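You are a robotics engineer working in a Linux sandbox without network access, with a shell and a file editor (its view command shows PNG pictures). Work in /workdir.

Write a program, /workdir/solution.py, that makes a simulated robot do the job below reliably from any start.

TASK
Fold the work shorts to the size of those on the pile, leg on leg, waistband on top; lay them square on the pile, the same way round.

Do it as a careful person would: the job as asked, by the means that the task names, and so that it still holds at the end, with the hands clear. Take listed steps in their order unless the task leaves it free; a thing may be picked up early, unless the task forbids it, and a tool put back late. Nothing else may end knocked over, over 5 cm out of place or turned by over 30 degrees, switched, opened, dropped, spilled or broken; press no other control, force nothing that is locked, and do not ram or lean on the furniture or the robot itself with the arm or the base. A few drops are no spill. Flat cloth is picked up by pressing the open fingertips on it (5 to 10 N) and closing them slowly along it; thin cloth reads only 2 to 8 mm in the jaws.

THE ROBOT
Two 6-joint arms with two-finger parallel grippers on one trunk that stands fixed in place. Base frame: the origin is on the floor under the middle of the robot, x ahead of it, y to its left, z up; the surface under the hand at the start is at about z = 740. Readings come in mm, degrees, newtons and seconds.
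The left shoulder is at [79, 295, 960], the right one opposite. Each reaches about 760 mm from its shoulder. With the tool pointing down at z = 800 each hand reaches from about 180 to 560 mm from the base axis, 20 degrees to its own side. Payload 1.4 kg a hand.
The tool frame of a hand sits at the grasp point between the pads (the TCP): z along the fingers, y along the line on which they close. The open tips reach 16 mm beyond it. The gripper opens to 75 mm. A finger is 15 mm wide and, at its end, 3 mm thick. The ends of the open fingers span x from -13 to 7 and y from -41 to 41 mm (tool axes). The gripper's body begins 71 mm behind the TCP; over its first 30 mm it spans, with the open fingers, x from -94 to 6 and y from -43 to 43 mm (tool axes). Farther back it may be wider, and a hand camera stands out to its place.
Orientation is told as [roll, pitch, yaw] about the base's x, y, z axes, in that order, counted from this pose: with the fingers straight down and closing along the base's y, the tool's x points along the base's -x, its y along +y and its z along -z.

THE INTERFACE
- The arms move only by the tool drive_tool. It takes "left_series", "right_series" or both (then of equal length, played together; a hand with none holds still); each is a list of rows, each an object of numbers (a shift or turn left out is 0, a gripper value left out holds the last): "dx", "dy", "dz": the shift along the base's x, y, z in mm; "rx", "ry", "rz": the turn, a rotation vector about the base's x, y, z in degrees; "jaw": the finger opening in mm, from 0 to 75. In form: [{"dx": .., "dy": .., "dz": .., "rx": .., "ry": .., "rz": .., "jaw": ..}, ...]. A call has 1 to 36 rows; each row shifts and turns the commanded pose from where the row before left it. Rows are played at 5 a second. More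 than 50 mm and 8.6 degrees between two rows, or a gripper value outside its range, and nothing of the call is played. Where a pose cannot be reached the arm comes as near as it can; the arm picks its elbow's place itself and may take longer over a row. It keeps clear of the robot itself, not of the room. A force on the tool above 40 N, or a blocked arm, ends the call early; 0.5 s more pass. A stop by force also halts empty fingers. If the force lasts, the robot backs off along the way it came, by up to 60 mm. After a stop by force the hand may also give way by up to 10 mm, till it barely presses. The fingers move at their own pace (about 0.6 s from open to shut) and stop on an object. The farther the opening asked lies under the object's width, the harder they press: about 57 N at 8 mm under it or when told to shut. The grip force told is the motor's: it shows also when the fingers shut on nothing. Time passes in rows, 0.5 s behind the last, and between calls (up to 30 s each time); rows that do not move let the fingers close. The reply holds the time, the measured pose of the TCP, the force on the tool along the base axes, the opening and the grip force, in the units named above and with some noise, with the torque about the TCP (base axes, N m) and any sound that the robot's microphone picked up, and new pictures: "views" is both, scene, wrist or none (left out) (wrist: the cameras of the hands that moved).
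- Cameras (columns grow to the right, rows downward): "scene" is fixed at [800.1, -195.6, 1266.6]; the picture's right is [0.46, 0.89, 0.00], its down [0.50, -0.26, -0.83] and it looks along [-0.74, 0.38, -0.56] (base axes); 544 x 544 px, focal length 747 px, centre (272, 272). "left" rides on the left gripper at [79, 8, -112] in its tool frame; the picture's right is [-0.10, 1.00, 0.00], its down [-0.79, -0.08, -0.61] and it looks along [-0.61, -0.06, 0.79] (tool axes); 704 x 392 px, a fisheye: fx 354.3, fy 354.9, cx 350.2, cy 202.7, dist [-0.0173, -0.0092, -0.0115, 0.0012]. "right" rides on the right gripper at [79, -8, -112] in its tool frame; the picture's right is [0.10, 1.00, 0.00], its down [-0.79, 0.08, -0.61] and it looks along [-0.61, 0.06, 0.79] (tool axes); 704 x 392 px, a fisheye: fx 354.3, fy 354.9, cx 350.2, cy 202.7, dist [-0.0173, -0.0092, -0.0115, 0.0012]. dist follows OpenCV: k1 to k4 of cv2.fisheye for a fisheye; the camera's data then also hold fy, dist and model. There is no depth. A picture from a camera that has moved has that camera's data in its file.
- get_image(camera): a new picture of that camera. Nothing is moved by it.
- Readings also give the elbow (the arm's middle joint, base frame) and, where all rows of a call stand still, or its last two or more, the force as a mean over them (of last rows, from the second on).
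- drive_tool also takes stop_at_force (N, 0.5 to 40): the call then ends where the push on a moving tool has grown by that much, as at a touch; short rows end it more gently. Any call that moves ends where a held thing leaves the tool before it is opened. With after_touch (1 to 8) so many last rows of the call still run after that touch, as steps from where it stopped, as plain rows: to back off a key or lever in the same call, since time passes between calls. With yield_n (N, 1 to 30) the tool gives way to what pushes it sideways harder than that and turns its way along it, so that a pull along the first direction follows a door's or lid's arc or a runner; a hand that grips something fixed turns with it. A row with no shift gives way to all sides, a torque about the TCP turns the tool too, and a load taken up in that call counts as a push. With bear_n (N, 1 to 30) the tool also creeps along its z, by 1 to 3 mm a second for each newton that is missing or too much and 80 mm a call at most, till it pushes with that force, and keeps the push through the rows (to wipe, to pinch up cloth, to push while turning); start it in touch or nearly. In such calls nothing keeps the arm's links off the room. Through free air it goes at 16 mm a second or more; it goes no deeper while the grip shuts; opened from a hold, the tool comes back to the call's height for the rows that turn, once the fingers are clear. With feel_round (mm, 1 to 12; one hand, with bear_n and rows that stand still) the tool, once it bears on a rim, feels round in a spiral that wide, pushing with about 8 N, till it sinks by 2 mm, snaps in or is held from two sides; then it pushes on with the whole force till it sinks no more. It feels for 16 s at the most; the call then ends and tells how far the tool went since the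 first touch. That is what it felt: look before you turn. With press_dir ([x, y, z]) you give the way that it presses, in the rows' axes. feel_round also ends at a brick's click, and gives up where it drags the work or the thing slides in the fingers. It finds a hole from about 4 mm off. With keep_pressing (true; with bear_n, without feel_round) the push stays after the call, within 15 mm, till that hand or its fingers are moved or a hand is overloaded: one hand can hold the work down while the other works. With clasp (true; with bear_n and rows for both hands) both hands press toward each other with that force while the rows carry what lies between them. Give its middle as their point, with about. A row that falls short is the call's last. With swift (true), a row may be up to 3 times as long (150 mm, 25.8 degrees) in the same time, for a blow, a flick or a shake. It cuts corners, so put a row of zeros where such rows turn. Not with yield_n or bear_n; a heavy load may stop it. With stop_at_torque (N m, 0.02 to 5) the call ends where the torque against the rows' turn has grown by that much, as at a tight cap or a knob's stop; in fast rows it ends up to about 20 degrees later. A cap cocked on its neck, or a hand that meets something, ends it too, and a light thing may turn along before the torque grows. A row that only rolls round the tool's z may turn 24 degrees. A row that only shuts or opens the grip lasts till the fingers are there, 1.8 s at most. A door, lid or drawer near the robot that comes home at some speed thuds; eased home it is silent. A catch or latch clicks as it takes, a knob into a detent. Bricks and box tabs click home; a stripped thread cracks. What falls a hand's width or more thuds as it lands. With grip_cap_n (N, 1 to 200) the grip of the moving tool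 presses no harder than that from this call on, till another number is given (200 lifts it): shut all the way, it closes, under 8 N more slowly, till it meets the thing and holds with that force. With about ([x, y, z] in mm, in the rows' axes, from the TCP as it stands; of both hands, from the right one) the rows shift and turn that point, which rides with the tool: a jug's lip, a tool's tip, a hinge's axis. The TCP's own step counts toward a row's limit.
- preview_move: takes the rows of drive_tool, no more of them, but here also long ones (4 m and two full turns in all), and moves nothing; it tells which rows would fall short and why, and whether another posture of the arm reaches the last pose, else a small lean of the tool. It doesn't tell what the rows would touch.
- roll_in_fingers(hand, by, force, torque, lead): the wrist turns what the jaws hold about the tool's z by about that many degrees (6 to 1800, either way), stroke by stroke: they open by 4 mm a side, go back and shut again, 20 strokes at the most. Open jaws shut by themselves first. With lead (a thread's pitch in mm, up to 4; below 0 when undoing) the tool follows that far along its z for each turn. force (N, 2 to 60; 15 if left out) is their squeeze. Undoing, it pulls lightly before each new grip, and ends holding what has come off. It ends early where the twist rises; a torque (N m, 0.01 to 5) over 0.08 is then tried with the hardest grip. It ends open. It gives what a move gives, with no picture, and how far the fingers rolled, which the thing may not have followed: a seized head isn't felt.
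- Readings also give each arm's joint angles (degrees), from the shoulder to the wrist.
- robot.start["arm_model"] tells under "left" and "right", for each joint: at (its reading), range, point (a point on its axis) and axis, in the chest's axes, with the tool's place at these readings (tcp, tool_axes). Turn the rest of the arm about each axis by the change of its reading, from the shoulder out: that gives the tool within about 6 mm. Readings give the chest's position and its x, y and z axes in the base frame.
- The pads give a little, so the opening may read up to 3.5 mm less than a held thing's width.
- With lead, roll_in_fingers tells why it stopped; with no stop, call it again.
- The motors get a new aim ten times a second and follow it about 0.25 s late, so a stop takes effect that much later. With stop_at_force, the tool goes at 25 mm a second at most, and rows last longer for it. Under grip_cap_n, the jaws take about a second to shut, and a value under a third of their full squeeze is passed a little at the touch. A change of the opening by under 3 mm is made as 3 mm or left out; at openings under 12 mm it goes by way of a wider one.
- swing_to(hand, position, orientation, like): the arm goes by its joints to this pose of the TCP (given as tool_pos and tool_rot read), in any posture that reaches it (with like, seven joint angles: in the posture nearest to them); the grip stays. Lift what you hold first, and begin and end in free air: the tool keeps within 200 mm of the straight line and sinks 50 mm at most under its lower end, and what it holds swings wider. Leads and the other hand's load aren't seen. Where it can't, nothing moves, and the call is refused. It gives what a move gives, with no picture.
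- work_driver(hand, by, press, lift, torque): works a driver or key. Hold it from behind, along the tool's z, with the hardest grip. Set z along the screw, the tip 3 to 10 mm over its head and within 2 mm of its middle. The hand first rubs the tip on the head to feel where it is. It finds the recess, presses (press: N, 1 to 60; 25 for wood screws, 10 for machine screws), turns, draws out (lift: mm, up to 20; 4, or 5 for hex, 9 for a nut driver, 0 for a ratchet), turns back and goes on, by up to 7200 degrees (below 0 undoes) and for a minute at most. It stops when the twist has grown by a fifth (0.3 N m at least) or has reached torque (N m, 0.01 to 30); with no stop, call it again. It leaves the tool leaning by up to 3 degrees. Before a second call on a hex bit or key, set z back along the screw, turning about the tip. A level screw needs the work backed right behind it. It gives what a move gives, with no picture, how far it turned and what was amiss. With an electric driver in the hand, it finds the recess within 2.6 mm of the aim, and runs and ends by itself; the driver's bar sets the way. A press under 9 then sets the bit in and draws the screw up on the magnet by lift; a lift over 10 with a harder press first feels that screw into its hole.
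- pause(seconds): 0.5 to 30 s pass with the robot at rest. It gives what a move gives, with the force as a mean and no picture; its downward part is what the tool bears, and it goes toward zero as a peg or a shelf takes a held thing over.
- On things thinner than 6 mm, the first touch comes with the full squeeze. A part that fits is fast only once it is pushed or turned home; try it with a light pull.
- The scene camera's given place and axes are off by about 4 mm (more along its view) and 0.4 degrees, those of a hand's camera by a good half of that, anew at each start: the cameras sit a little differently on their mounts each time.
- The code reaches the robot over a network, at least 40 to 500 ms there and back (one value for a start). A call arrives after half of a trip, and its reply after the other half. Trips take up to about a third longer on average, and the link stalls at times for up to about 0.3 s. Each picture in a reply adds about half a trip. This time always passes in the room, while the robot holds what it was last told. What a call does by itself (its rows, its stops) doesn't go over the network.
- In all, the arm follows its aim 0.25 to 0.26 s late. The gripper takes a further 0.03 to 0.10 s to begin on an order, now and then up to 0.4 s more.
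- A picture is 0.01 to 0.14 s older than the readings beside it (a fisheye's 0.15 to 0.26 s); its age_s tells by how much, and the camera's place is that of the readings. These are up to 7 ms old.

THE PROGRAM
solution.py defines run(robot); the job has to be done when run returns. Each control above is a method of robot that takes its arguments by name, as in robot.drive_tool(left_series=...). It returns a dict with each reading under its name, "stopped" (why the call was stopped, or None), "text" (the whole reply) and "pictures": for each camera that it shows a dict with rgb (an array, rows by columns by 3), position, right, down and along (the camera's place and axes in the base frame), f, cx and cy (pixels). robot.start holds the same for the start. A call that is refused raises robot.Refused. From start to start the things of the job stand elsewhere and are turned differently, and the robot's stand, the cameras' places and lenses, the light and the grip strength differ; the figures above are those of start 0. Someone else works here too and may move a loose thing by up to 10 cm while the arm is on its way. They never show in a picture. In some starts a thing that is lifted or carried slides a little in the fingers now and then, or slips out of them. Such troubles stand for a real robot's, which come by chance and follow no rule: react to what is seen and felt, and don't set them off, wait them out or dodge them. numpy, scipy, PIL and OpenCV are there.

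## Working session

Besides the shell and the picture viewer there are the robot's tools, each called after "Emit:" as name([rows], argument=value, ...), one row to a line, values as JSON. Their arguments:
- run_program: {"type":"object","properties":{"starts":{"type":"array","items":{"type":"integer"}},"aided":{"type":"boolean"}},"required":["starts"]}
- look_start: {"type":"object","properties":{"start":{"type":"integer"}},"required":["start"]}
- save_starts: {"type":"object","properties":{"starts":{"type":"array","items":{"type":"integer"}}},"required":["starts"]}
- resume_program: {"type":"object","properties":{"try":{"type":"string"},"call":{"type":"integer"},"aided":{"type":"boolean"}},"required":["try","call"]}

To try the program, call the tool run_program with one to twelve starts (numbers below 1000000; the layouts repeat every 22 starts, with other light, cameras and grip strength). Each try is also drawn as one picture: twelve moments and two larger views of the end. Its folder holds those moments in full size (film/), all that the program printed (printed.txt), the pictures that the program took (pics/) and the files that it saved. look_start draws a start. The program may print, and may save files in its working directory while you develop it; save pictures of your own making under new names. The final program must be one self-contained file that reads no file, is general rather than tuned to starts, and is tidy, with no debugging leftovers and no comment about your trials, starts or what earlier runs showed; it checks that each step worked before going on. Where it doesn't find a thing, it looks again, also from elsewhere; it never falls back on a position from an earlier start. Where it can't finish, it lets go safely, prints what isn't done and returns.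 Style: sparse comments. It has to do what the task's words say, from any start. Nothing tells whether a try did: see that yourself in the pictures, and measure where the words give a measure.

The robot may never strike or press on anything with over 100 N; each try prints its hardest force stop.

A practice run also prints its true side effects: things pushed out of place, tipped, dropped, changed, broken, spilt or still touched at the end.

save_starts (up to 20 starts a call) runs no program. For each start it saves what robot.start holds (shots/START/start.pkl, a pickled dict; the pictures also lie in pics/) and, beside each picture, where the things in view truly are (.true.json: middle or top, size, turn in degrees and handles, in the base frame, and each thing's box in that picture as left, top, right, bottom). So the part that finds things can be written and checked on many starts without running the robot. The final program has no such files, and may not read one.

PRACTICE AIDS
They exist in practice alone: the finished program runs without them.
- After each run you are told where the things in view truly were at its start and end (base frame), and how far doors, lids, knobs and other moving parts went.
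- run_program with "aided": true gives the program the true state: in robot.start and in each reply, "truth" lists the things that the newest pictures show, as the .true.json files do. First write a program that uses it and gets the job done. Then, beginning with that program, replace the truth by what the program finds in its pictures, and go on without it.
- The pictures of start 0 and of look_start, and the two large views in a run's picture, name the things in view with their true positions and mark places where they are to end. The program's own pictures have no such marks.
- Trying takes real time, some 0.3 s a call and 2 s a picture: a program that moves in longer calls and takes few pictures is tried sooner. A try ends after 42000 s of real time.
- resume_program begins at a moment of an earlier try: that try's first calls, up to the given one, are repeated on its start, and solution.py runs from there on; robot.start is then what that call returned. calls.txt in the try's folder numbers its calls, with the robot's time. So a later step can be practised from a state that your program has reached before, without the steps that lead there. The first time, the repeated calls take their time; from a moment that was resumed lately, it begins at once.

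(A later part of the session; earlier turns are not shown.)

```bash
cd /workdir && ls && wc -l src/*.py exp.py && cat mk.sh
```

```text
devlib.py
dry.py
ends.py
ends2.py
exp.py
exp_013.py
exp_019.py
exp_C.py
exp_half.py
exp_hem.py
exp_main.py
geo.py
kin.py
mk.sh
mont.py
off.py
pics
rep.sh
runs
sheet.py
shots
solution.py
src
src_v1
src_v2
src_v3
src_v4
src_v5
src_v6
src_v7
src_v8
src_v9
start0
t1.py
t10.py
t11.py
t12.py
t13.py
t14.py
t15.py
t16.py
t17.py
t18.py
t19.py
t2.py
t20.py
t21.py
t22.py
t23.py
t24.py
t25.py
t26.py
t27.py
t28.py
t29.py
t3.py
t30.py
t31.py
t32.py
t33.py
t34.py
t35.py
t36.py
t37.py
t38.py
t39.py
t4.py
t40.py
t41.py
t42.py
t43.py
t44.py
t45.py
t46.py
t47.py
t48.py
t49.py
t5.py
t50.py
t51.py
t52.py
t53.py
t54.py
t55.py
t55b.py
t56.py
t57.py
t58.py
t6.py
t7.py
t8.py
t9.py
tmp
   67 src/a_head.py
  315 src/b_arm.py
  201 src/c_vision.py
  151 src/d_shape.py
   67 src/dev.py
  424 src/e_job.py
   48 exp.py
 1273 total
cat src/[a-e]_*.py src/dev.py exp.py > solution.py; date
```

```bash
cd /workdir && cat src/a_*.py src/b_*.py
```

```text
"""Folds the work shorts leg on leg, then across, and lays them on the pile."""
from contextlib import suppress
from itertools import islice

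import cv2
import numpy as np
from scipy import ndimage
from scipy.optimize import least_squares, minimize
from scipy.spatial import cKDTree
from scipy.spatial.transform import Rotation

HANDS = ("left", "right")
TABLE = 740.0
TIP = 16.0
OPEN = 75.0
DOWN = np.diag([-1.0, 1.0, -1.0])
UP = np.array([0.0, 0.0, 1.0])


class Trouble(Exception):
    """The job cannot go on."""


class Again(Trouble):
    """A step came to nothing and left the hands empty; it may be begun anew."""


def turn(vector):
    return cv2.Rodrigues(np.radians(np.asarray(vector, float)))[0]


def turn_vector(matrix):
    return np.degrees(Rotation.from_matrix(matrix).as_rotvec())


def aim(yaw=0.0, lean=0.0, roll=0.0):
    """Tool axes: fingers leaning out toward yaw; the tips stay level unless rolled."""
    angles = np.stack(np.broadcast_arrays(yaw, roll, np.negative(lean)), axis=-1)
    return Rotation.from_euler("ZXY", angles, degrees=True).as_matrix() @ DOWN


def angles_of(axes):
    yaw, roll, back = Rotation.from_matrix(axes @ DOWN).as_euler("ZXY", True)
    return np.array([yaw, -back, roll])


def spin(angle):
    return turn([0, 0, angle])[:2, :2]


def heading(vector):
    return np.degrees(np.arctan2(vector[1], vector[0]))


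def wrap(angle):
    return (angle + 180) % 360 - 180


def from_beam(points):
    """Distance from the beam that carries the arms."""
    return np.linalg.norm(np.maximum(np.abs(points - [0, 0, 829]) - [160, 440, 39], 0), axis=-1)


def raised(poses, rise):
    return {hand: (place + rise * UP, axes) for hand, (place, axes) in poses.items()}


class Arm:
    """Kinematics of one arm; places are those of the point between the fingertips."""

    JOINTS = [0, 1, 3, 4, 5, 6]
    SQUARE = np.array([0.0, 0.0, 90.0, 90.0, 90.0, 0.0])
    MIDDLE = np.array([0.0, 20.0, 95.0, 65.0, 90.0, 0.0])
    STIFFNESS = np.radians([80.0, 80.0, 80.0, 10.0, 10.0, 10.0])

    def __init__(self, hand, start):
        model = start["arm_model"][hand]
        origin, axes = np.array(start["chest position"]), np.array(start["chest axes"])
        self.hand = hand
        self.limits = np.array(model["range"])[self.JOINTS].T + [[2], [-2]]
        self.zero = np.array(model["at"])[self.JOINTS]
        self.points = origin + np.array(model["point"])[self.JOINTS] @ axes
        self.axes = np.array(model["axis"])[self.JOINTS] @ axes
        self.axes /= np.linalg.norm(self.axes, axis=1, keepdims=True)
        self.tool = Rotation.from_matrix((np.array(model["tool_axes"]) @ axes).T).as_matrix()
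        self.tip = origin + np.array(model["tcp"]) @ axes + TIP * self.tool[:, 2]
        self.tip, self.tool, self.points, self.axes = self.links(self.SQUARE)
        self.zero = self.SQUARE
        self.base = self.points[0, :2]
        self.middle_jacobian = self.chain(self.MIDDLE)[2][:3]
        self.set_offsets(np.zeros(6))
        self.wall, self.shut = -np.inf, False
        self.read(start)
        self.reset()

    def set_offsets(self, offsets):
        """Errors of the joint readings; the tool's place reads true in the middle of the arm's range."""
        (p0, r0, _), (p1, r1, _) = self.chain(self.MIDDLE), self.chain(self.MIDDLE + offsets)
        self.offsets, self.shift = offsets, p0 - p1 - TIP * (r0 - r1)[:, 2]

    def read(self, reply):
        self.q = np.array(reply[self.hand + "_joint angles"])[self.JOINTS]
        axes = Rotation.from_euler("xyz", reply[self.hand + "_tool_rot"], degrees=True).as_matrix() @ DOWN
        self.reading = reply[self.hand + "_tool_pos"] + TIP * axes[:, 2], axes
        self.width = reply[self.hand + "_width"]

    def holds(self, least=1.0):
        return self.shut and self.width > least

    def reset(self):
        self.goal, self.command, self.lead = self.q.copy(), self.q.copy(), np.zeros(6)
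        self.push = np.zeros(3)

    def links(self, q):
        rot, shift, points, axes = np.eye(3), np.zeros(3), [], []
        for point, axis, angle in zip(self.points, self.axes, q - self.zero):
            points.append(rot @ point + shift)
            axes.append(rot @ axis)
            step = turn(axis * angle)
            shift = shift + rot @ (point - step @ point)
            rot = rot @ step
        return rot @ self.tip + shift, rot @ self.tool, np.array(points), np.array(axes)

    def chain(self, q):
        tip, tool, points, axes = self.links(q)
        return tip, tool, np.vstack([np.cross(axes, tip - points).T, axes.T])

    def true_chain(self, q):
        """The true pose at these readings, and how it changes with the offsets."""
        tip, tool, jacobian = self.chain(q + self.offsets)
        jacobian[:3] -= self.middle_jacobian
        return tip + self.shift, tool, jacobian

    def pose(self):
        return self.true_chain(self.q)[:2]

    def aimed(self):
        return self.true_chain(self.goal)[:2]

    def solve(self, place, axes):
        """Joint readings for each of these tool axes at a place, and the room left to their limits."""
        shoulder, elbow, wrist = self.points[1:4]
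        cross = np.r_[self.points[5, :2], self.points[4, 2]]
        turned = np.reshape(axes, (-1, 3, 3)) @ self.tool.T
        x, y, z = (place - self.shift + turned @ (cross - self.tip) - np.r_[self.base, shoulder[2]]).T
        sweep = np.arctan2(y, x)
        local = Rotation.from_rotvec(np.outer(-sweep, UP)) * Rotation.from_matrix(turned)
        pitch, side, twist = local.as_euler("YXZ").T
        drop = (wrist - cross)[2] * np.exp(1j * pitch)
        span = z + 1j * (np.hypot(x, y) + self.base[0] - shoulder[0]) + drop
        upper, fore = [v[2] + 1j * v[0] for v in (elbow - shoulder, wrist - elbow)]
        a, b, c = abs(upper), abs(fore), np.abs(span)
        lift = np.angle(span / upper) - np.arccos(np.clip((a * a + c * c - b * b) / (2 * a * c), -1, 1))
        bend = np.angle(span / fore) + np.arccos(np.clip((b * b + c * c - a * a) / (2 * b * c), -1, 1))
        senses = self.axes.sum(axis=1).round()
        turns = np.c_[sweep, lift, bend - lift, pitch - bend, side, twist] - senses * np.radians(self.offsets)
        q = self.SQUARE + senses * np.degrees(turns)
        span = upper * np.exp(1j * turns[:, 1]) + fore * np.exp(1j * (turns[:, 1] + turns[:, 2]))
        out = (span.imag + shoulder[0] - self.base[0]) * np.exp(1j * turns[:, 0])
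        to_beam = from_beam(np.c_[out.real, out.imag, span.real] + np.r_[self.base, shoulder[2]])
        to_wall = self.base[1] + y + np.minimum(drop.imag * np.sin(sweep), 0) - self.wall
        room = np.c_[q - self.limits[0], self.limits[1] - q, (a + b - 1 - c) / 2, c - 60,
                     (to_beam - 56) / 2, (to_wall - 100) / 3]
        return q, room.min(axis=1)

    @staticmethod
    def hand_balls(place, axes, width):
        half = width / 2
        balls = np.array([[84, 0, -144, 26], [-42, 0, -178, 42], [-42, 0, -130, 40]] + [
            [x, side * y, z, r] for side in (1, -1)
            for x, y, z, r in ([-5, 30 + 0.45 * half, -85, 20], [-78, 35 + 0.7 * half, -90, 14], [-4, half, -12, 18])])
        return place + balls[:, :3] @ np.swapaxes(axes, -1, -2), balls[:, 3], balls[:, 2] < -50

    def clearance(self, place, axes, width, table=TABLE):
        """Room between the hand and the robot's beam, the arm's foot or the table."""
        centres, radii, high = self.hand_balls(place, axes, width)
        foot = np.linalg.norm(centres[..., :2] - self.base, axis=-1) - np.where(centres[..., 2] > 850, 85, 0)
        below = np.where(high, centres[..., 2] - table + 8, np.inf)
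        return np.min(np.min([from_beam(centres), foot, below], axis=0) - radii, axis=-1)

    def balls(self, q, width):
        tip, tool, points, _ = self.links(q)
        centres, radii, _ = self.hand_balls(tip, tool, width)
        bones = np.linspace(points[1:4], points[2:5], 8).reshape(-1, 3)
        return np.vstack([centres, bones]), np.r_[radii, np.full(len(bones), 38)]

    def poses_like(self, place, yaw, lean, roll=0.0, width=0.0, costs=(1.0, 1.0, 1.0), rise=0.0):
        """Reachable tool axes at this place with their joint readings, nearest to the given angles first."""
        steps = np.arange(-60, 61, 4.0), np.arange(-39, 82, 3.0) - 3 * round(lean / 3), np.arange(-48, 49, 6.0)
        more = np.stack(np.meshgrid(*[s if c else [0.0] for s, c in zip(steps, costs)]), axis=-1).reshape(-1, 3)
        axes = aim(*(more[np.argsort(np.linalg.norm(more * costs, axis=1))] + [yaw, lean, roll]).T)
        good = True
        for spot in (place + rise * UP, place)[not rise:]:
            joints, room = self.solve(spot, axes)
            good &= (room > 5) & (self.clearance(spot, axes, width) > 8)
        for tool, q in zip(axes[good], joints[good]):
            # The robot keeps clear of itself by its command, which lies lower while the hand presses.
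            if all(self.clearance(*self.links(self.pushing(q, -force * UP))[:2], width, table=0) > 1 for force in (0, 12)):
                yield tool, q

    def pose_like(self, place, *angles, **options):
        place = np.asarray(place, float)
        for axes, _ in self.poses_like(place, *angles, **options):
            return place, axes
        raise Trouble(f"the {self.hand} hand cannot reach {np.round(place)}")

    def joints_for(self, place, axes):
        """Joint readings for a pose; where that is out of reach, the tool turns as little as it must."""
        q, room = self.solve(np.asarray(place, float), axes)
        if room[0] < 0:
            q, _ = self.solve(*self.pose_like(place, *angles_of(axes)))
        return q[0]

    def lag(self, q):
        """How far friction keeps each joint behind its command; it grows with the weight carried."""
        tip, _, points, _ = self.links(q)
        arm, hand = np.linalg.norm(np.diff([points[1, :2], points[3, :2], tip[:2]], axis=0), axis=1)
        return np.array([0.35, arm / 380, 0.85, 0.55 + hand / 300, 0.65, 0.65])

    def pushing(self, q, force):
        return q + self.chain(q)[2][:3].T @ force / 1000 / self.STIFFNESS

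    def row_to(self, q, push):
        """The row that takes the joints to q, led through their friction and pushing with a force."""
        if np.any(q != self.goal):
            lag = self.lag(q)
            self.lead = np.clip(self.lead + 4 * (q - self.goal), -lag, lag)
        command = self.pushing(q, push) + self.lead
        (p0, r0, _), (p1, r1, _) = self.chain(self.command), self.chain(command)
        self.goal, self.command, self.push = q, command, push
        return np.r_[p1 - TIP * r1[:, 2] - p0 + TIP * r0[:, 2], turn_vector(r1 @ r0.T)]


class Body:
    def __init__(self, robot):
        self.robot = robot
        self.arms = {hand: Arm(hand, robot.start) for hand in HANDS}
        self.reply = robot.start

    def gap(self, joints, width=0.0):
        """Room between the two arms at these joint readings."""
        (a, size_a), (b, size_b) = [self.arms[hand].balls(joints[hand], width) for hand in HANDS]
        return np.min(np.linalg.norm(a[:, None] - b, axis=2) - size_a[:, None] - size_b)

    def pair_like(self, left, right, **options):
        """Poses near two wishes (place and angles); the left hand turns as far as the room between the arms needs."""
        pose = self.arms["right"].pose_like(*right, **options)
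        beside = self.arms["right"].joints_for(*pose)
        for axes, q in islice(self.arms["left"].poses_like(*left, **options), 600):
            if self.gap({"left": q, "right": beside}) > 54:
                return {"left": (left[0], axes), "right": pose}
        return {"left": self.arms["left"].pose_like(*left, **options), "right": pose}

    def read(self, reply):
        self.reply = reply
        for arm in self.arms.values():
            arm.read(reply)

    def drive(self, series, **options):
        self.read(self.robot.drive_tool(**{hand + "_series": rows for hand, rows in series.items()}, **options))
        if not self.reply["stopped"] and "out of reach" not in self.reply["text"]:
            return True
        for hand in HANDS if self.reply["stopped"] else series:
            self.arms[hand].reset()
            if not self.reply["stopped"]:
                self.stay(hand)
        return False

    def stay(self, hand):
        """Makes the measured pose the commanded one, as a stop does."""
        with suppress(self.robot.Refused):
            self.robot.swing_to(hand=hand, position=self.reply[hand + "_tool_pos"], orientation=self.reply[hand + "_tool_rot"],
                                like=self.reply[hand + "_joint angles"])

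    def send(self, paths, push, jaw=None, views="none", rest=0):
        """Drives joint paths of equal length; tells whether they ran to their end."""
        steps = {}
        for hand, path in paths.items():
            arm = self.arms[hand]
            forces = np.linspace(arm.push, push[hand], len(path) + 1)[1:]
            steps[hand] = np.array([arm.row_to(q, force) for q, force in zip(path, forces)])
        sizes = [np.maximum(np.linalg.norm(s[:, :3], axis=1) / 49, np.linalg.norm(s[:, 3:], axis=1) / 8.5)
                 for s in steps.values()]
        parts = np.maximum(np.ceil(np.max(sizes, axis=0)), 1).astype(int)
        series = {}
        for hand, rows in steps.items():
            rows = np.vstack([np.repeat(rows / parts[:, None], parts, axis=0), np.zeros((rest, 6))])
            series[hand] = [dict(zip(("dx", "dy", "dz", "rx", "ry", "rz"), row)) for row in rows.tolist()]
            if jaw is not None:
                series[hand][0]["jaw"] = float(jaw)
        total = parts.sum() + rest
        return all(self.drive({hand: rows[i:i + 36] for hand, rows in series.items()},
                              views=views if i + 36 >= total else "none") for i in range(0, total, 36))

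    def play(self, paths, push=None, **options):
        """Plays joint paths to their end while the hands' push goes over to the given force."""
        if any(self.arms[hand].true_chain(q)[0][2] < TABLE - 12 for hand, path in paths.items() for q in path):
            raise Trouble("a planned move would run into the table")
        push = {hand: self.arms[hand].push if push is None else push for hand in paths}
        for _ in range(3):
            if self.send(paths, push, **options):
                return
            if self.reply["stopped"] and "left the tool" not in self.reply["stopped"]:
                raise Trouble(self.reply["stopped"])
            away = sum(np.abs(np.array(path) - self.arms[hand].q).sum(axis=1) for hand, path in paths.items())
            paths = {hand: path[min(away.argmin() + 1, len(path) - 1):] for hand, path in paths.items()
                     if not self.near_enough(hand, path[-1])}
            if not paths:
                return
        raise Trouble("the arms fall short of a planned move")

    def near_enough(self, hand, goal):
        """Whether an arm that can go no farther has all but arrived."""
        arm = self.arms[hand]
        stuck = f"{hand} hand out of reach" in self.reply["text"]
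        return stuck and np.linalg.norm(arm.pose()[0] - arm.true_chain(goal)[0]) < 25

    def move(self, *stages, step=25.0, **options):
        """Straight moves of the fingertips through stages, each a dict of hand: (place, axes)."""
        paths = {hand: [arm.goal] for hand, arm in self.arms.items() if any(hand in stage for stage in stages)}
        for stage in stages:
            legs, count = {}, 1
            for hand, path in paths.items():
                arm = self.arms[hand]
                end = arm.joints_for(*stage[hand]) if hand in stage else path[-1]
                (p0, r0, _), (p1, r1, _) = arm.true_chain(path[-1]), arm.true_chain(end)
                legs[hand] = np.r_[path[-1], p0], np.r_[end, p1]
                count = max(count, int(max(np.linalg.norm(p1 - p0) / step, np.linalg.norm(turn_vector(r1 @ r0.T)) / 6.5)) + 1)
            for hand, leg in legs.items():
                for state in np.linspace(*leg, count + 1)[1:]:
                    q, room = self.arms[hand].solve(state[6:], self.arms[hand].true_chain(state[:6])[1])
                    paths[hand].append(q[0] if room[0] >= 0 else state[:6])
        self.play({hand: path[1:] for hand, path in paths.items()}, **options)

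    def swing(self, goals, **options):
        """A move by the joints, for free air."""
        ends = {hand: self.arms[hand].joints_for(*pose) for hand, pose in goals.items()}
        count = 1
        for hand, end in ends.items():
            arm = self.arms[hand]
            poses = [arm.chain(q) for q in np.linspace(arm.goal, end, 5)]
            for a, b in zip(poses, poses[1:]):
                size = max(np.linalg.norm(b[0] - a[0]) / 42, np.linalg.norm(turn_vector(b[1] @ a[1].T)) / 7.5)
                count = max(count, int(4 * size) + 1)
        self.play({h: np.linspace(self.arms[h].goal, end, count + 1)[1:] for h, end in ends.items()}, **options)

    def settle(self, hands, within=3.0):
        """Leads joints that friction has left short of their goal the rest of the way."""
        arms = [self.arms[hand] for hand in hands]
        if all(np.linalg.norm(arm.pose()[0] - arm.aimed()[0]) < within for arm in arms):
            return
        for arm in arms:
            short = arm.goal - arm.q
            wanted = np.where(short * arm.lead > 0, arm.lead + short, 0.8 * np.sign(short) * arm.lag(arm.q))
            arm.lead = np.where(np.abs(short) > 0.2, wanted, arm.lead)
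        self.play({arm.hand: [arm.goal] for arm in arms})

    def press(self, hands, force):
        self.play({hand: [self.arms[hand].goal] * 3 for hand in hands}, push=-force * UP)

    def jaws(self, hands, widths, tries=3):
        for hand in hands:
            self.arms[hand].shut = widths[-1] == 0
        for _ in range(tries):
            if self.drive({hand: [{"jaw": float(width)} for width in widths] for hand in hands}):
                return True
            widths = widths[-1:]
        return False

    def let_go(self):
        """Sets down what the hands hold, opens them and lifts them clear."""
        holding = [arm for arm in self.arms.values() if arm.holds()]
        if holding:
            balls = [arm.hand_balls(*arm.pose(), arm.width) for arm in holding]
            drop = max(min((centres[:, 2] - radii).min() for centres, radii, _ in balls) - TABLE - 40, 0)
            self.drive({arm.hand: [{"dz": -float(drop) / 15}] * 15 for arm in holding}, stop_at_force=25)
        self.jaws(HANDS, [40])
        low = [hand for hand, arm in self.arms.items() if arm.pose()[0][2] < TABLE + 150]
        if low:
            self.drive({hand: [{"dz": 20}] * 6 for hand in low})
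```

```bash
cd /workdir && cat src/c_*.py src/d_*.py
```

```text
class Shot:
    """A picture with its camera; a hand's camera is kept relative to the tool."""

    TILE, MARGIN = 510, 50

    def __init__(self, picture, arm=None):
        self.rgb, self.lens, self.arm = picture["rgb"], picture, arm
        self.axes = Rotation.from_matrix(np.array([picture["right"], picture["down"], picture["along"]]).T).as_matrix()
        self.place = np.array(picture["position"], float)
        if arm:
            tip, tool = arm.reading
            self.q = arm.q.copy()
            self.mount = tool.T @ (self.place - tip), tool.T @ self.axes
            self.place, self.axes = self.expected()
        red, green, blue = np.moveaxis(cv2.GaussianBlur(self.rgb.astype(np.float32), (0, 0), 0.8), -1, 0)
        hue = (blue - red) / (blue + red + 25)
        self.cloth = (hue > 0.13) & (green > red + 3)
        self.wood = (hue < -0.25) & (red > green + 8)
        self.bare = (hue < -0.1) & (red > blue + 22) & (red > green + 5) | self.wood
        self.hue = hue

    def expected(self):
        tip, tool = self.arm.true_chain(self.q)[:2]
        return tip + tool @ self.mount[0], tool @ self.mount[1]

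    def bent(self, angle):
        return angle * np.polyval(np.r_[self.lens["dist"][::-1], 1], angle ** 2)

    def pixels(self, points):
        lens, local = self.lens, (points - self.place) @ self.axes
        if "dist" in lens:
            radius = np.hypot(local[..., 0], local[..., 1]) + 1e-9
            angle = np.arctan2(radius, local[..., 2])
            scale = np.where(angle < 1.02, self.bent(angle), 9) / radius
        else:
            scale = 1 / np.maximum(local[..., 2], 1)
        return local[..., :2] * scale[..., None] * [lens["f"], lens.get("fy", lens["f"])] + [lens["cx"], lens["cy"]] - 0.5

    def from_above(self, layer, grid, height):
        maps = self.pixels(np.dstack([grid, np.full(grid.shape[:2], height)])).astype(np.float32)
        return cv2.remap(layer.astype(np.float32), np.clip(maps, -9, 2000), None, cv2.INTER_LINEAR)

    def grain(self, wood, corner, cell):
        """The marks on one tile of the table: strength, place and look of each."""
        side = np.arange(-self.MARGIN, self.TILE + self.MARGIN) * cell
        grid = np.dstack(np.meshgrid(side, side, indexing="ij")) + corner
        if self.from_above(wood, grid[::8, ::8], TABLE).sum() < 20:
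            return []
        wood = cv2.erode((self.from_above(wood, grid, TABLE) > 0.99).astype(np.float32), np.ones((7, 7)))
        shade = np.log(self.from_above(self.rgb[..., :2].mean(axis=2), grid, TABLE) + 10)
        total, weight = (cv2.GaussianBlur(layer, (0, 0), 14 / cell) for layer in (shade * wood, wood))
        grain = np.clip(128 + 500 * (shade - total / (weight + 1e-6)) * wood, 0, 255).astype(np.uint8)
        inner = cv2.erode(wood, np.ones((9, 9))) * np.pad(np.ones((self.TILE, self.TILE)), self.MARGIN)
        keys, looks = cv2.SIFT_create(1000, contrastThreshold=0.02).detectAndCompute(grain, inner.astype(np.uint8))
        return [np.r_[key.response, np.array(key.pt[::-1]) * cell + grid[0, 0], TABLE, looks[i]]
                for i, key in enumerate(keys)]

    def find_marks(self):
        """Grain marks of the table, as rays in the camera's axes."""
        rise = self.place[2] - TABLE
        cell = np.clip(1.2 * rise / self.lens["f"], 0.6, 1.3)
        wood = ndimage.binary_closing(self.wood, iterations=2)
        corners = np.arange(-1.5, 1) * self.TILE * cell
        marks = np.reshape([mark for x in corners for y in corners
                            for mark in self.grain(wood, self.place[:2] + [x, y], cell)], (-1, 132))
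        marks = marks[np.abs(marks[:, 1:3] - self.place[:2]).max(axis=1) < min(2.6 * rise, 750)]
        marks = marks[np.argsort(-marks[:, 0])[:1500]]
        rays = (marks[:, 1:4] - self.place) @ self.axes
        self.rays, self.looks = rays / np.linalg.norm(rays, axis=1, keepdims=True), marks[:, 4:].astype(np.float32)


def on_table(rays, place, axes, height=TABLE):
    rays = rays @ axes.T
    return place + rays * ((height - place[2]) / np.minimum(rays[:, 2:], -0.02))


def shared_marks(a, b):
    if min(len(a.rays), len(b.rays)) < 8:
        return None
    spots_a, spots_b = (on_table(s.rays, s.place, s.axes)[:, :2] for s in (a, b))
    unlike = (a.looks ** 2).sum(1)[:, None] + (b.looks ** 2).sum(1) - 2 * a.looks @ b.looks.T
    best = unlike.argmin(axis=1)
    two = np.partition(unlike, 1, axis=1)[:, :2]
    i = np.flatnonzero((two[:, 0] < 0.72 * two[:, 1]) & (np.linalg.norm(spots_a - spots_b[best], axis=1) < 200))
    i = i[np.unique(np.round(spots_b[best[i]]), axis=0, return_index=True)[1]]
    if len(i) < 8:
        return None
    _, agree = cv2.estimateAffine2D(spots_a[i], spots_b[best[i]], ransacReprojThreshold=6.0)
    i = i[agree.ravel() > 0]
    if len(i) < 8:
        return None
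    i = i[::len(i) // 40 + 1]
    return a.rays[i], b.rays[best[i]]


def mark_terms(shot, rays):
    """Where the rays meet the table, how that changes with the camera's pose, and a pixel's size there."""
    spots = on_table(rays, shot.place, shot.axes)
    reach = spots - shot.place
    slide = np.zeros((len(rays), 2, 3))
    slide[:, :, :2], slide[:, :, 2] = np.eye(2), -reach[:, :2] / reach[:, 2:]
    change = np.concatenate([slide, np.radians(np.cross(reach[:, None], slide))], axis=2)
    return spots[:, :2], change, (reach ** 2).sum(axis=1) / -reach[:, 2] / shot.lens["f"]


def adjust(shots, links, arms=()):
    """Fits these shots' poses and these arms' joint offsets, so that shared marks coincide."""
    column = {id(thing): slice(6 * i, 6 * i + 6) for i, thing in enumerate([*shots, *arms])}
    told = {id(shot): (shot.place, shot.axes) for shot in shots}
    leeway = np.array([0.7, 0.6, 2.0, 5.0, 2.0, 3.0])
    size = 6 * len(column)
    for scale in (60, 20, 6, 2, 1, 1):
        normal, pull = np.zeros((size, size)), np.zeros(size)

        def add(miss, *parts):
            parts = [(column[id(thing)], jac) for thing, jac in parts if id(thing) in column]
            for i, first in parts:
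                pull[i] += first.T @ miss
                for j, second in parts:
                    normal[i, j] += first.T @ second

        for a, b, rays_a, rays_b in links:
            (spots_a, jac_a, pixel_a), (spots_b, jac_b, pixel_b) = mark_terms(a, rays_a), mark_terms(b, rays_b)
            weight = 1 / np.hypot(np.hypot(pixel_a, pixel_b), np.linalg.norm(spots_a - spots_b, axis=1) / scale)
            weight = 1.5 * np.repeat(weight, 2)[:, None]
            add((spots_a - spots_b).ravel() * weight[:, 0], (a, jac_a.reshape(-1, 6) * weight), (b, -jac_b.reshape(-1, 6) * weight))
        trust = np.diag([1 / 3, 1 / 3, 1 / 3, 2.5, 2.5, 2.5])
        for shot in shots:
            place, axes = shot.expected() if shot.arm else told[id(shot)]
            parts = [(shot, trust)]
            if shot.arm:
                tip, _, jacobian = shot.arm.true_chain(shot.q)
                jacobian[:3] = np.radians(jacobian[:3] + np.cross(jacobian[3:].T, place - tip).T)
                parts.append((shot.arm, -trust @ jacobian))
            add(trust @ np.r_[shot.place - place, turn_vector(shot.axes @ axes.T)], *parts)
        for arm in arms:
            add(arm.offsets / leeway, (arm, np.diag(1 / leeway)))
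        step = -np.linalg.solve(normal, pull)
        for shot in shots:
            change = step[column[id(shot)]]
            shot.place, shot.axes = shot.place + change[:3], turn(change[3:]) @ shot.axes
        for arm in arms:
            arm.set_offsets(arm.offsets + step[column[id(arm)]])


class Eyes:
    """Ties all pictures, and with them both arms, to the grain of the table."""

    def __init__(self, body):
        self.body, self.anchors = body, []

    def shots(self, reply=None):
        shots = [Shot(picture, self.body.arms.get(name)) for name, picture in (reply or self.body.reply)["pictures"].items()]
        for shot in shots:
            shot.find_marks()
        return shots

    def calibrate(self, shots):
        pairs = [(a, b, shared_marks(a, b)) for i, a in enumerate(shots) for b in shots[:i]]
        links = [(a, b, *marks) for a, b, marks in pairs if marks]
        adjust(shots, links, self.body.arms.values())
        self.anchors = [shot for shot in shots if sum(len(link[2]) for link in links if shot in link[:2]) > 40]

    def locate(self, shot):
        pairs = [(other, shared_marks(shot, other)) for other in self.anchors]
        links = [(shot, other, *marks) for other, marks in pairs if marks]
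        adjust([shot], links)
        return shot


CELL = 2.0
GRID = np.dstack(np.meshgrid(np.arange(60, 950, CELL), np.arange(-950, 700, CELL), indexing="ij"))


def cloth_map(shots, height=TABLE + 4):
    """For each cell of the table, how blue it looks, and whether it was seen at all."""
    votes, total = np.zeros(GRID.shape[:2]), np.zeros(GRID.shape[:2])
    for shot in shots:
        clear = cv2.morphologyEx((shot.cloth | shot.bare).astype(np.uint8), cv2.MORPH_CLOSE, np.ones((7, 7)))
        clear = cv2.erode(cv2.morphologyEx(clear, cv2.MORPH_OPEN, np.ones((9, 9))), np.ones((5, 5)))
        layers = shot.from_above(np.dstack([clear * np.clip((shot.hue + 0.08) / 0.3, -1, 1), clear]), GRID, height)
        rise = shot.place[2] - height
        far = ((GRID - shot.place[:2]) ** 2).sum(axis=2) + rise ** 2
        weight = (rise ** 2 / far) ** 3 * (shot.lens["f"] / max(rise, 250)) ** 2
        votes += weight * layers[..., 0]
        total += weight * layers[..., 1]
    seen = total > 0.004
    return np.where(seen, votes / np.maximum(total, 1e-9), 0), seen


def table_end(shots):
    """The y at which the wood ends on the right; a wall may stand there."""
    grid = GRID[100:370:3, GRID[0, :, 1] < -500]
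    steps = 0
    for shot in shots:
        hue, seen = np.moveaxis(shot.from_above(np.dstack([shot.hue, shot.hue < -0.03]), grid, TABLE), -1, 0)
        hue, seen = ndimage.uniform_filter1d(hue, 7), ndimage.minimum_filter1d(seen, 7) > 0.99
        steps = steps + (np.clip(hue[:, :-8] - hue[:, 8:], -0.1, 0.1) * seen[:, :-8] * seen[:, 8:]).sum(axis=0)
    return grid[0, 4 + np.argmax(ndimage.gaussian_filter1d(steps, 3)), 1] if steps.max() > 7 else -np.inf


def border(piece, bare):
    return GRID[(piece & ndimage.binary_dilation(bare)) | (bare & ndimage.binary_dilation(piece))]


def patches(blue, seen):
    """Each piece of cloth, largest first: its cells, and the seen points of its outline."""
    mask = (blue > 0).astype(np.uint8)
    cores, count = ndimage.label(cv2.distanceTransform(mask, cv2.DIST_L2, 5) > 35 / CELL)
    if not count:
        return []
    away, nearest = ndimage.distance_transform_edt(cores == 0, return_indices=True)
    owner = cores[tuple(nearest)] * mask * (away < 70 / CELL)
    found = [(GRID[owner == label], border(owner == label, seen & (blue <= 0))) for label in range(1, count + 1)]
    return sorted(found, key=lambda piece: -len(piece[0]))


class Frame:
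    """Axes on the table: u runs toward the waistband, v to its left."""

    def __init__(self, origin, yaw):
        self.origin, self.yaw = np.array(origin, float), float(yaw)

    def world(self, points):
        return self.origin + np.asarray(points, float) @ spin(self.yaw).T

    def local(self, points):
        return (np.asarray(points, float)[..., :2] - self.origin) @ spin(self.yaw)

    def at(self, u, v, height=0.0):
        return np.r_[self.world([u, v]), TABLE + height]


class Shorts:
    """The shorts lying open; the frame starts midway between the hems."""

    def __init__(self, cells, rim):
        self.flat = False
        if len(rim) < 500:
            return
        frame, even = self.mirror_line(cells.mean(axis=0), rim)
        u, v = frame.local(cells).T
        if u[np.abs(v) < 10].sum() < 0:
            frame.yaw = wrap(frame.yaw + 180)
        u, v = frame.local(rim).T
        hems, waist = u[(u < u.min() + 25) & (np.abs(v) > 60)], u[(u > u.max() - 30) & (np.abs(v) < 120)]
        middle = u[np.abs(v) < 5]
        if even < 0.5 or not (len(hems) and len(waist) and len(middle)):
            return
        hem = np.median(hems)
        self.flat, self.frame = True, Frame(frame.world([hem, 0]), frame.yaw)
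        self.rim, self.length, self.crotch = self.frame.local(rim), np.median(waist) - hem, middle.min() - hem
        rows = [(u, np.abs(self.rim[np.abs(self.rim[:, 0] - u) < 6, 1])) for u in np.arange(15, self.length - 12, 10)]
        self.sides = np.array([(u, np.median(v[v > v.max() - 25])) for u, v in rows if len(v)])

    @staticmethod
    def mirror_line(centre, rim):
        """The line about which the rim is most alike, and the share of it that has a mirror image."""
        tree, few = cKDTree(rim), rim[::4]

        def lopsided(x):
            frame = Frame(centre + spin(x[0]) @ [0, x[1]], x[0])
            return tree.query(frame.world(frame.local(few) * [1, -1]))[0]

        yaw = min(np.arange(-90, 90, 3.0), key=lambda a: np.minimum(lopsided([a, 0]), 30).mean())
        best = minimize(lambda x: np.log1p((lopsided(x) / 3) ** 2).mean(), [yaw, 0], method="Nelder-Mead",
                        options={"initial_simplex": [[yaw, 0], [yaw + 2, 0], [yaw, 6]], "xatol": 0.05}).x
        return Frame(centre + spin(best[0]) @ [0, best[1]], best[0]), np.mean(lopsided(best) < 8)

    def half_width(self, u):
        return np.interp(u, *self.sides.T)

    def between_legs(self, u):
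        """Middle and width of the gap between the legs."""
        v = self.rim[(np.abs(self.rim[:, 0] - u) < 8) & (np.abs(self.rim[:, 1]) < 100), 1]
        return (v.mean(), 2 * v.std()) if len(v) > 8 else (0.0, 0.0)


def fit_outline(outline, rim, frame):
    """The frame near the given one that lays a known outline on the seen rim, and the share that fits."""
    tree, rim = cKDTree(outline), rim[::3]
    x = np.r_[frame.origin, frame.yaw]
    for scale in (25, 4):
        fit = least_squares(lambda x: tree.query(Frame(x[:2], x[2]).local(rim))[0], x, loss="cauchy",
                            f_scale=scale, x_scale=[1, 1, 0.2], max_nfev=40)
        x = fit.x
    return Frame(x[:2], x[2]), np.mean(fit.fun < 15)


class Pile:
    """The pile as folded shorts; the frame starts where the cross fold meets the centre seam."""

    def __init__(self, shorts, shots, centre, earlier=None):
        self.shorts, self.width, self.centre = shorts, shorts.half_width(0), centre
        self.length, self.height = (earlier.length, earlier.height) if earlier else (0.58 * shorts.length, TABLE + 20)
        self.found = False
        centres = [cells.mean(axis=0) for cells, _ in patches(*cloth_map(shots, self.height))]
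        if centres:
            self.centre = min(centres, key=lambda other: np.linalg.norm(other - centre))
            sights = self.sights(shots)
            self.found = len(sights[0]) > 100 and self.fit(sights, 1 if earlier else 40) > (0.45 if earlier else 0.8)

    def fit(self, sights, size_leeway):
        """Fits place, turn, length and height to the rim; gives the share of its round that matches."""
        def misses(x):
            self.centre, (self.length, self.height) = x[:2].copy(), x[3:]
            self.frame = Frame(Frame(x[:2], x[2]).world([-self.length / 2, self.width / 2]), wrap(x[2]))
            return np.minimum(*(self.beyond(self.rim(sights, height)) for height in (TABLE + 4, self.height)))

        def refined(x, leeway, scale):
            return least_squares(misses, x, bounds=(x - leeway, x + leeway), loss="cauchy", f_scale=scale,
                                 x_scale=[1, 1, 0.3, 1, 1], max_nfev=40)

        seeds = [np.r_[self.centre, yaw, self.length, self.height] for yaw in range(-180, 180, 45)]
        rough = min((refined(seed, [120, 120, 40, 1, 1], 12) for seed in seeds), key=lambda result: result.cost)
        close = np.abs(misses(refined(rough.x, [30, 30, 15, size_leeway, size_leeway], 3).x)) < 10
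        around = heading((self.rim(sights, self.height)[close] - self.centre).T)
        self.share, self.cover = close.mean(), len(np.unique(around // 10)) / 36
        return self.cover if self.share > 0.75 else 0

    def sights(self, shots):
        """Points of the cloth's rim near the pile, each with the camera that saw it."""
        points, cameras = [], []
        for shot in shots:
            blue, seen = cloth_map([shot], self.height)
            rim = border(blue > 0, seen & (blue <= 0))
            rim = rim[np.linalg.norm(rim - self.centre, axis=1) < 250][::3]
            points.append(np.c_[rim, np.full(len(rim), self.height)])
            cameras.append(np.tile(shot.place, (len(rim), 1)))
        return np.vstack(points), np.vstack(cameras)

    @staticmethod
    def rim(sights, height):
        points, cameras = sights
        return (cameras + (points - cameras) * (height - cameras[:, 2:]) / (points - cameras)[:, 2:])[:, :2]

    def beyond(self, points):
        """How far points lie outside the pile's outline."""
        u, v = self.frame.local(points).T
        legs = self.shorts.length - self.length
        return np.minimum(np.max([-u, u - self.length, v, -v - self.shorts.half_width(legs + u)], axis=0),
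                          np.max([-u, u - legs, v, -v - self.shorts.half_width(legs - u)], axis=0))

    def overhang(self, shots):
        """How far cloth on top of the pile reaches beyond its near, far, left and right edges."""
        points = self.frame.local(self.rim(self.sights(shots), self.height + 20))
        if len(points) < 100:
            return None
        (near, right), (far, left) = np.percentile(points, [2, 98], axis=0)
        return np.array([-near, far - self.length, left, -right - self.width])
```

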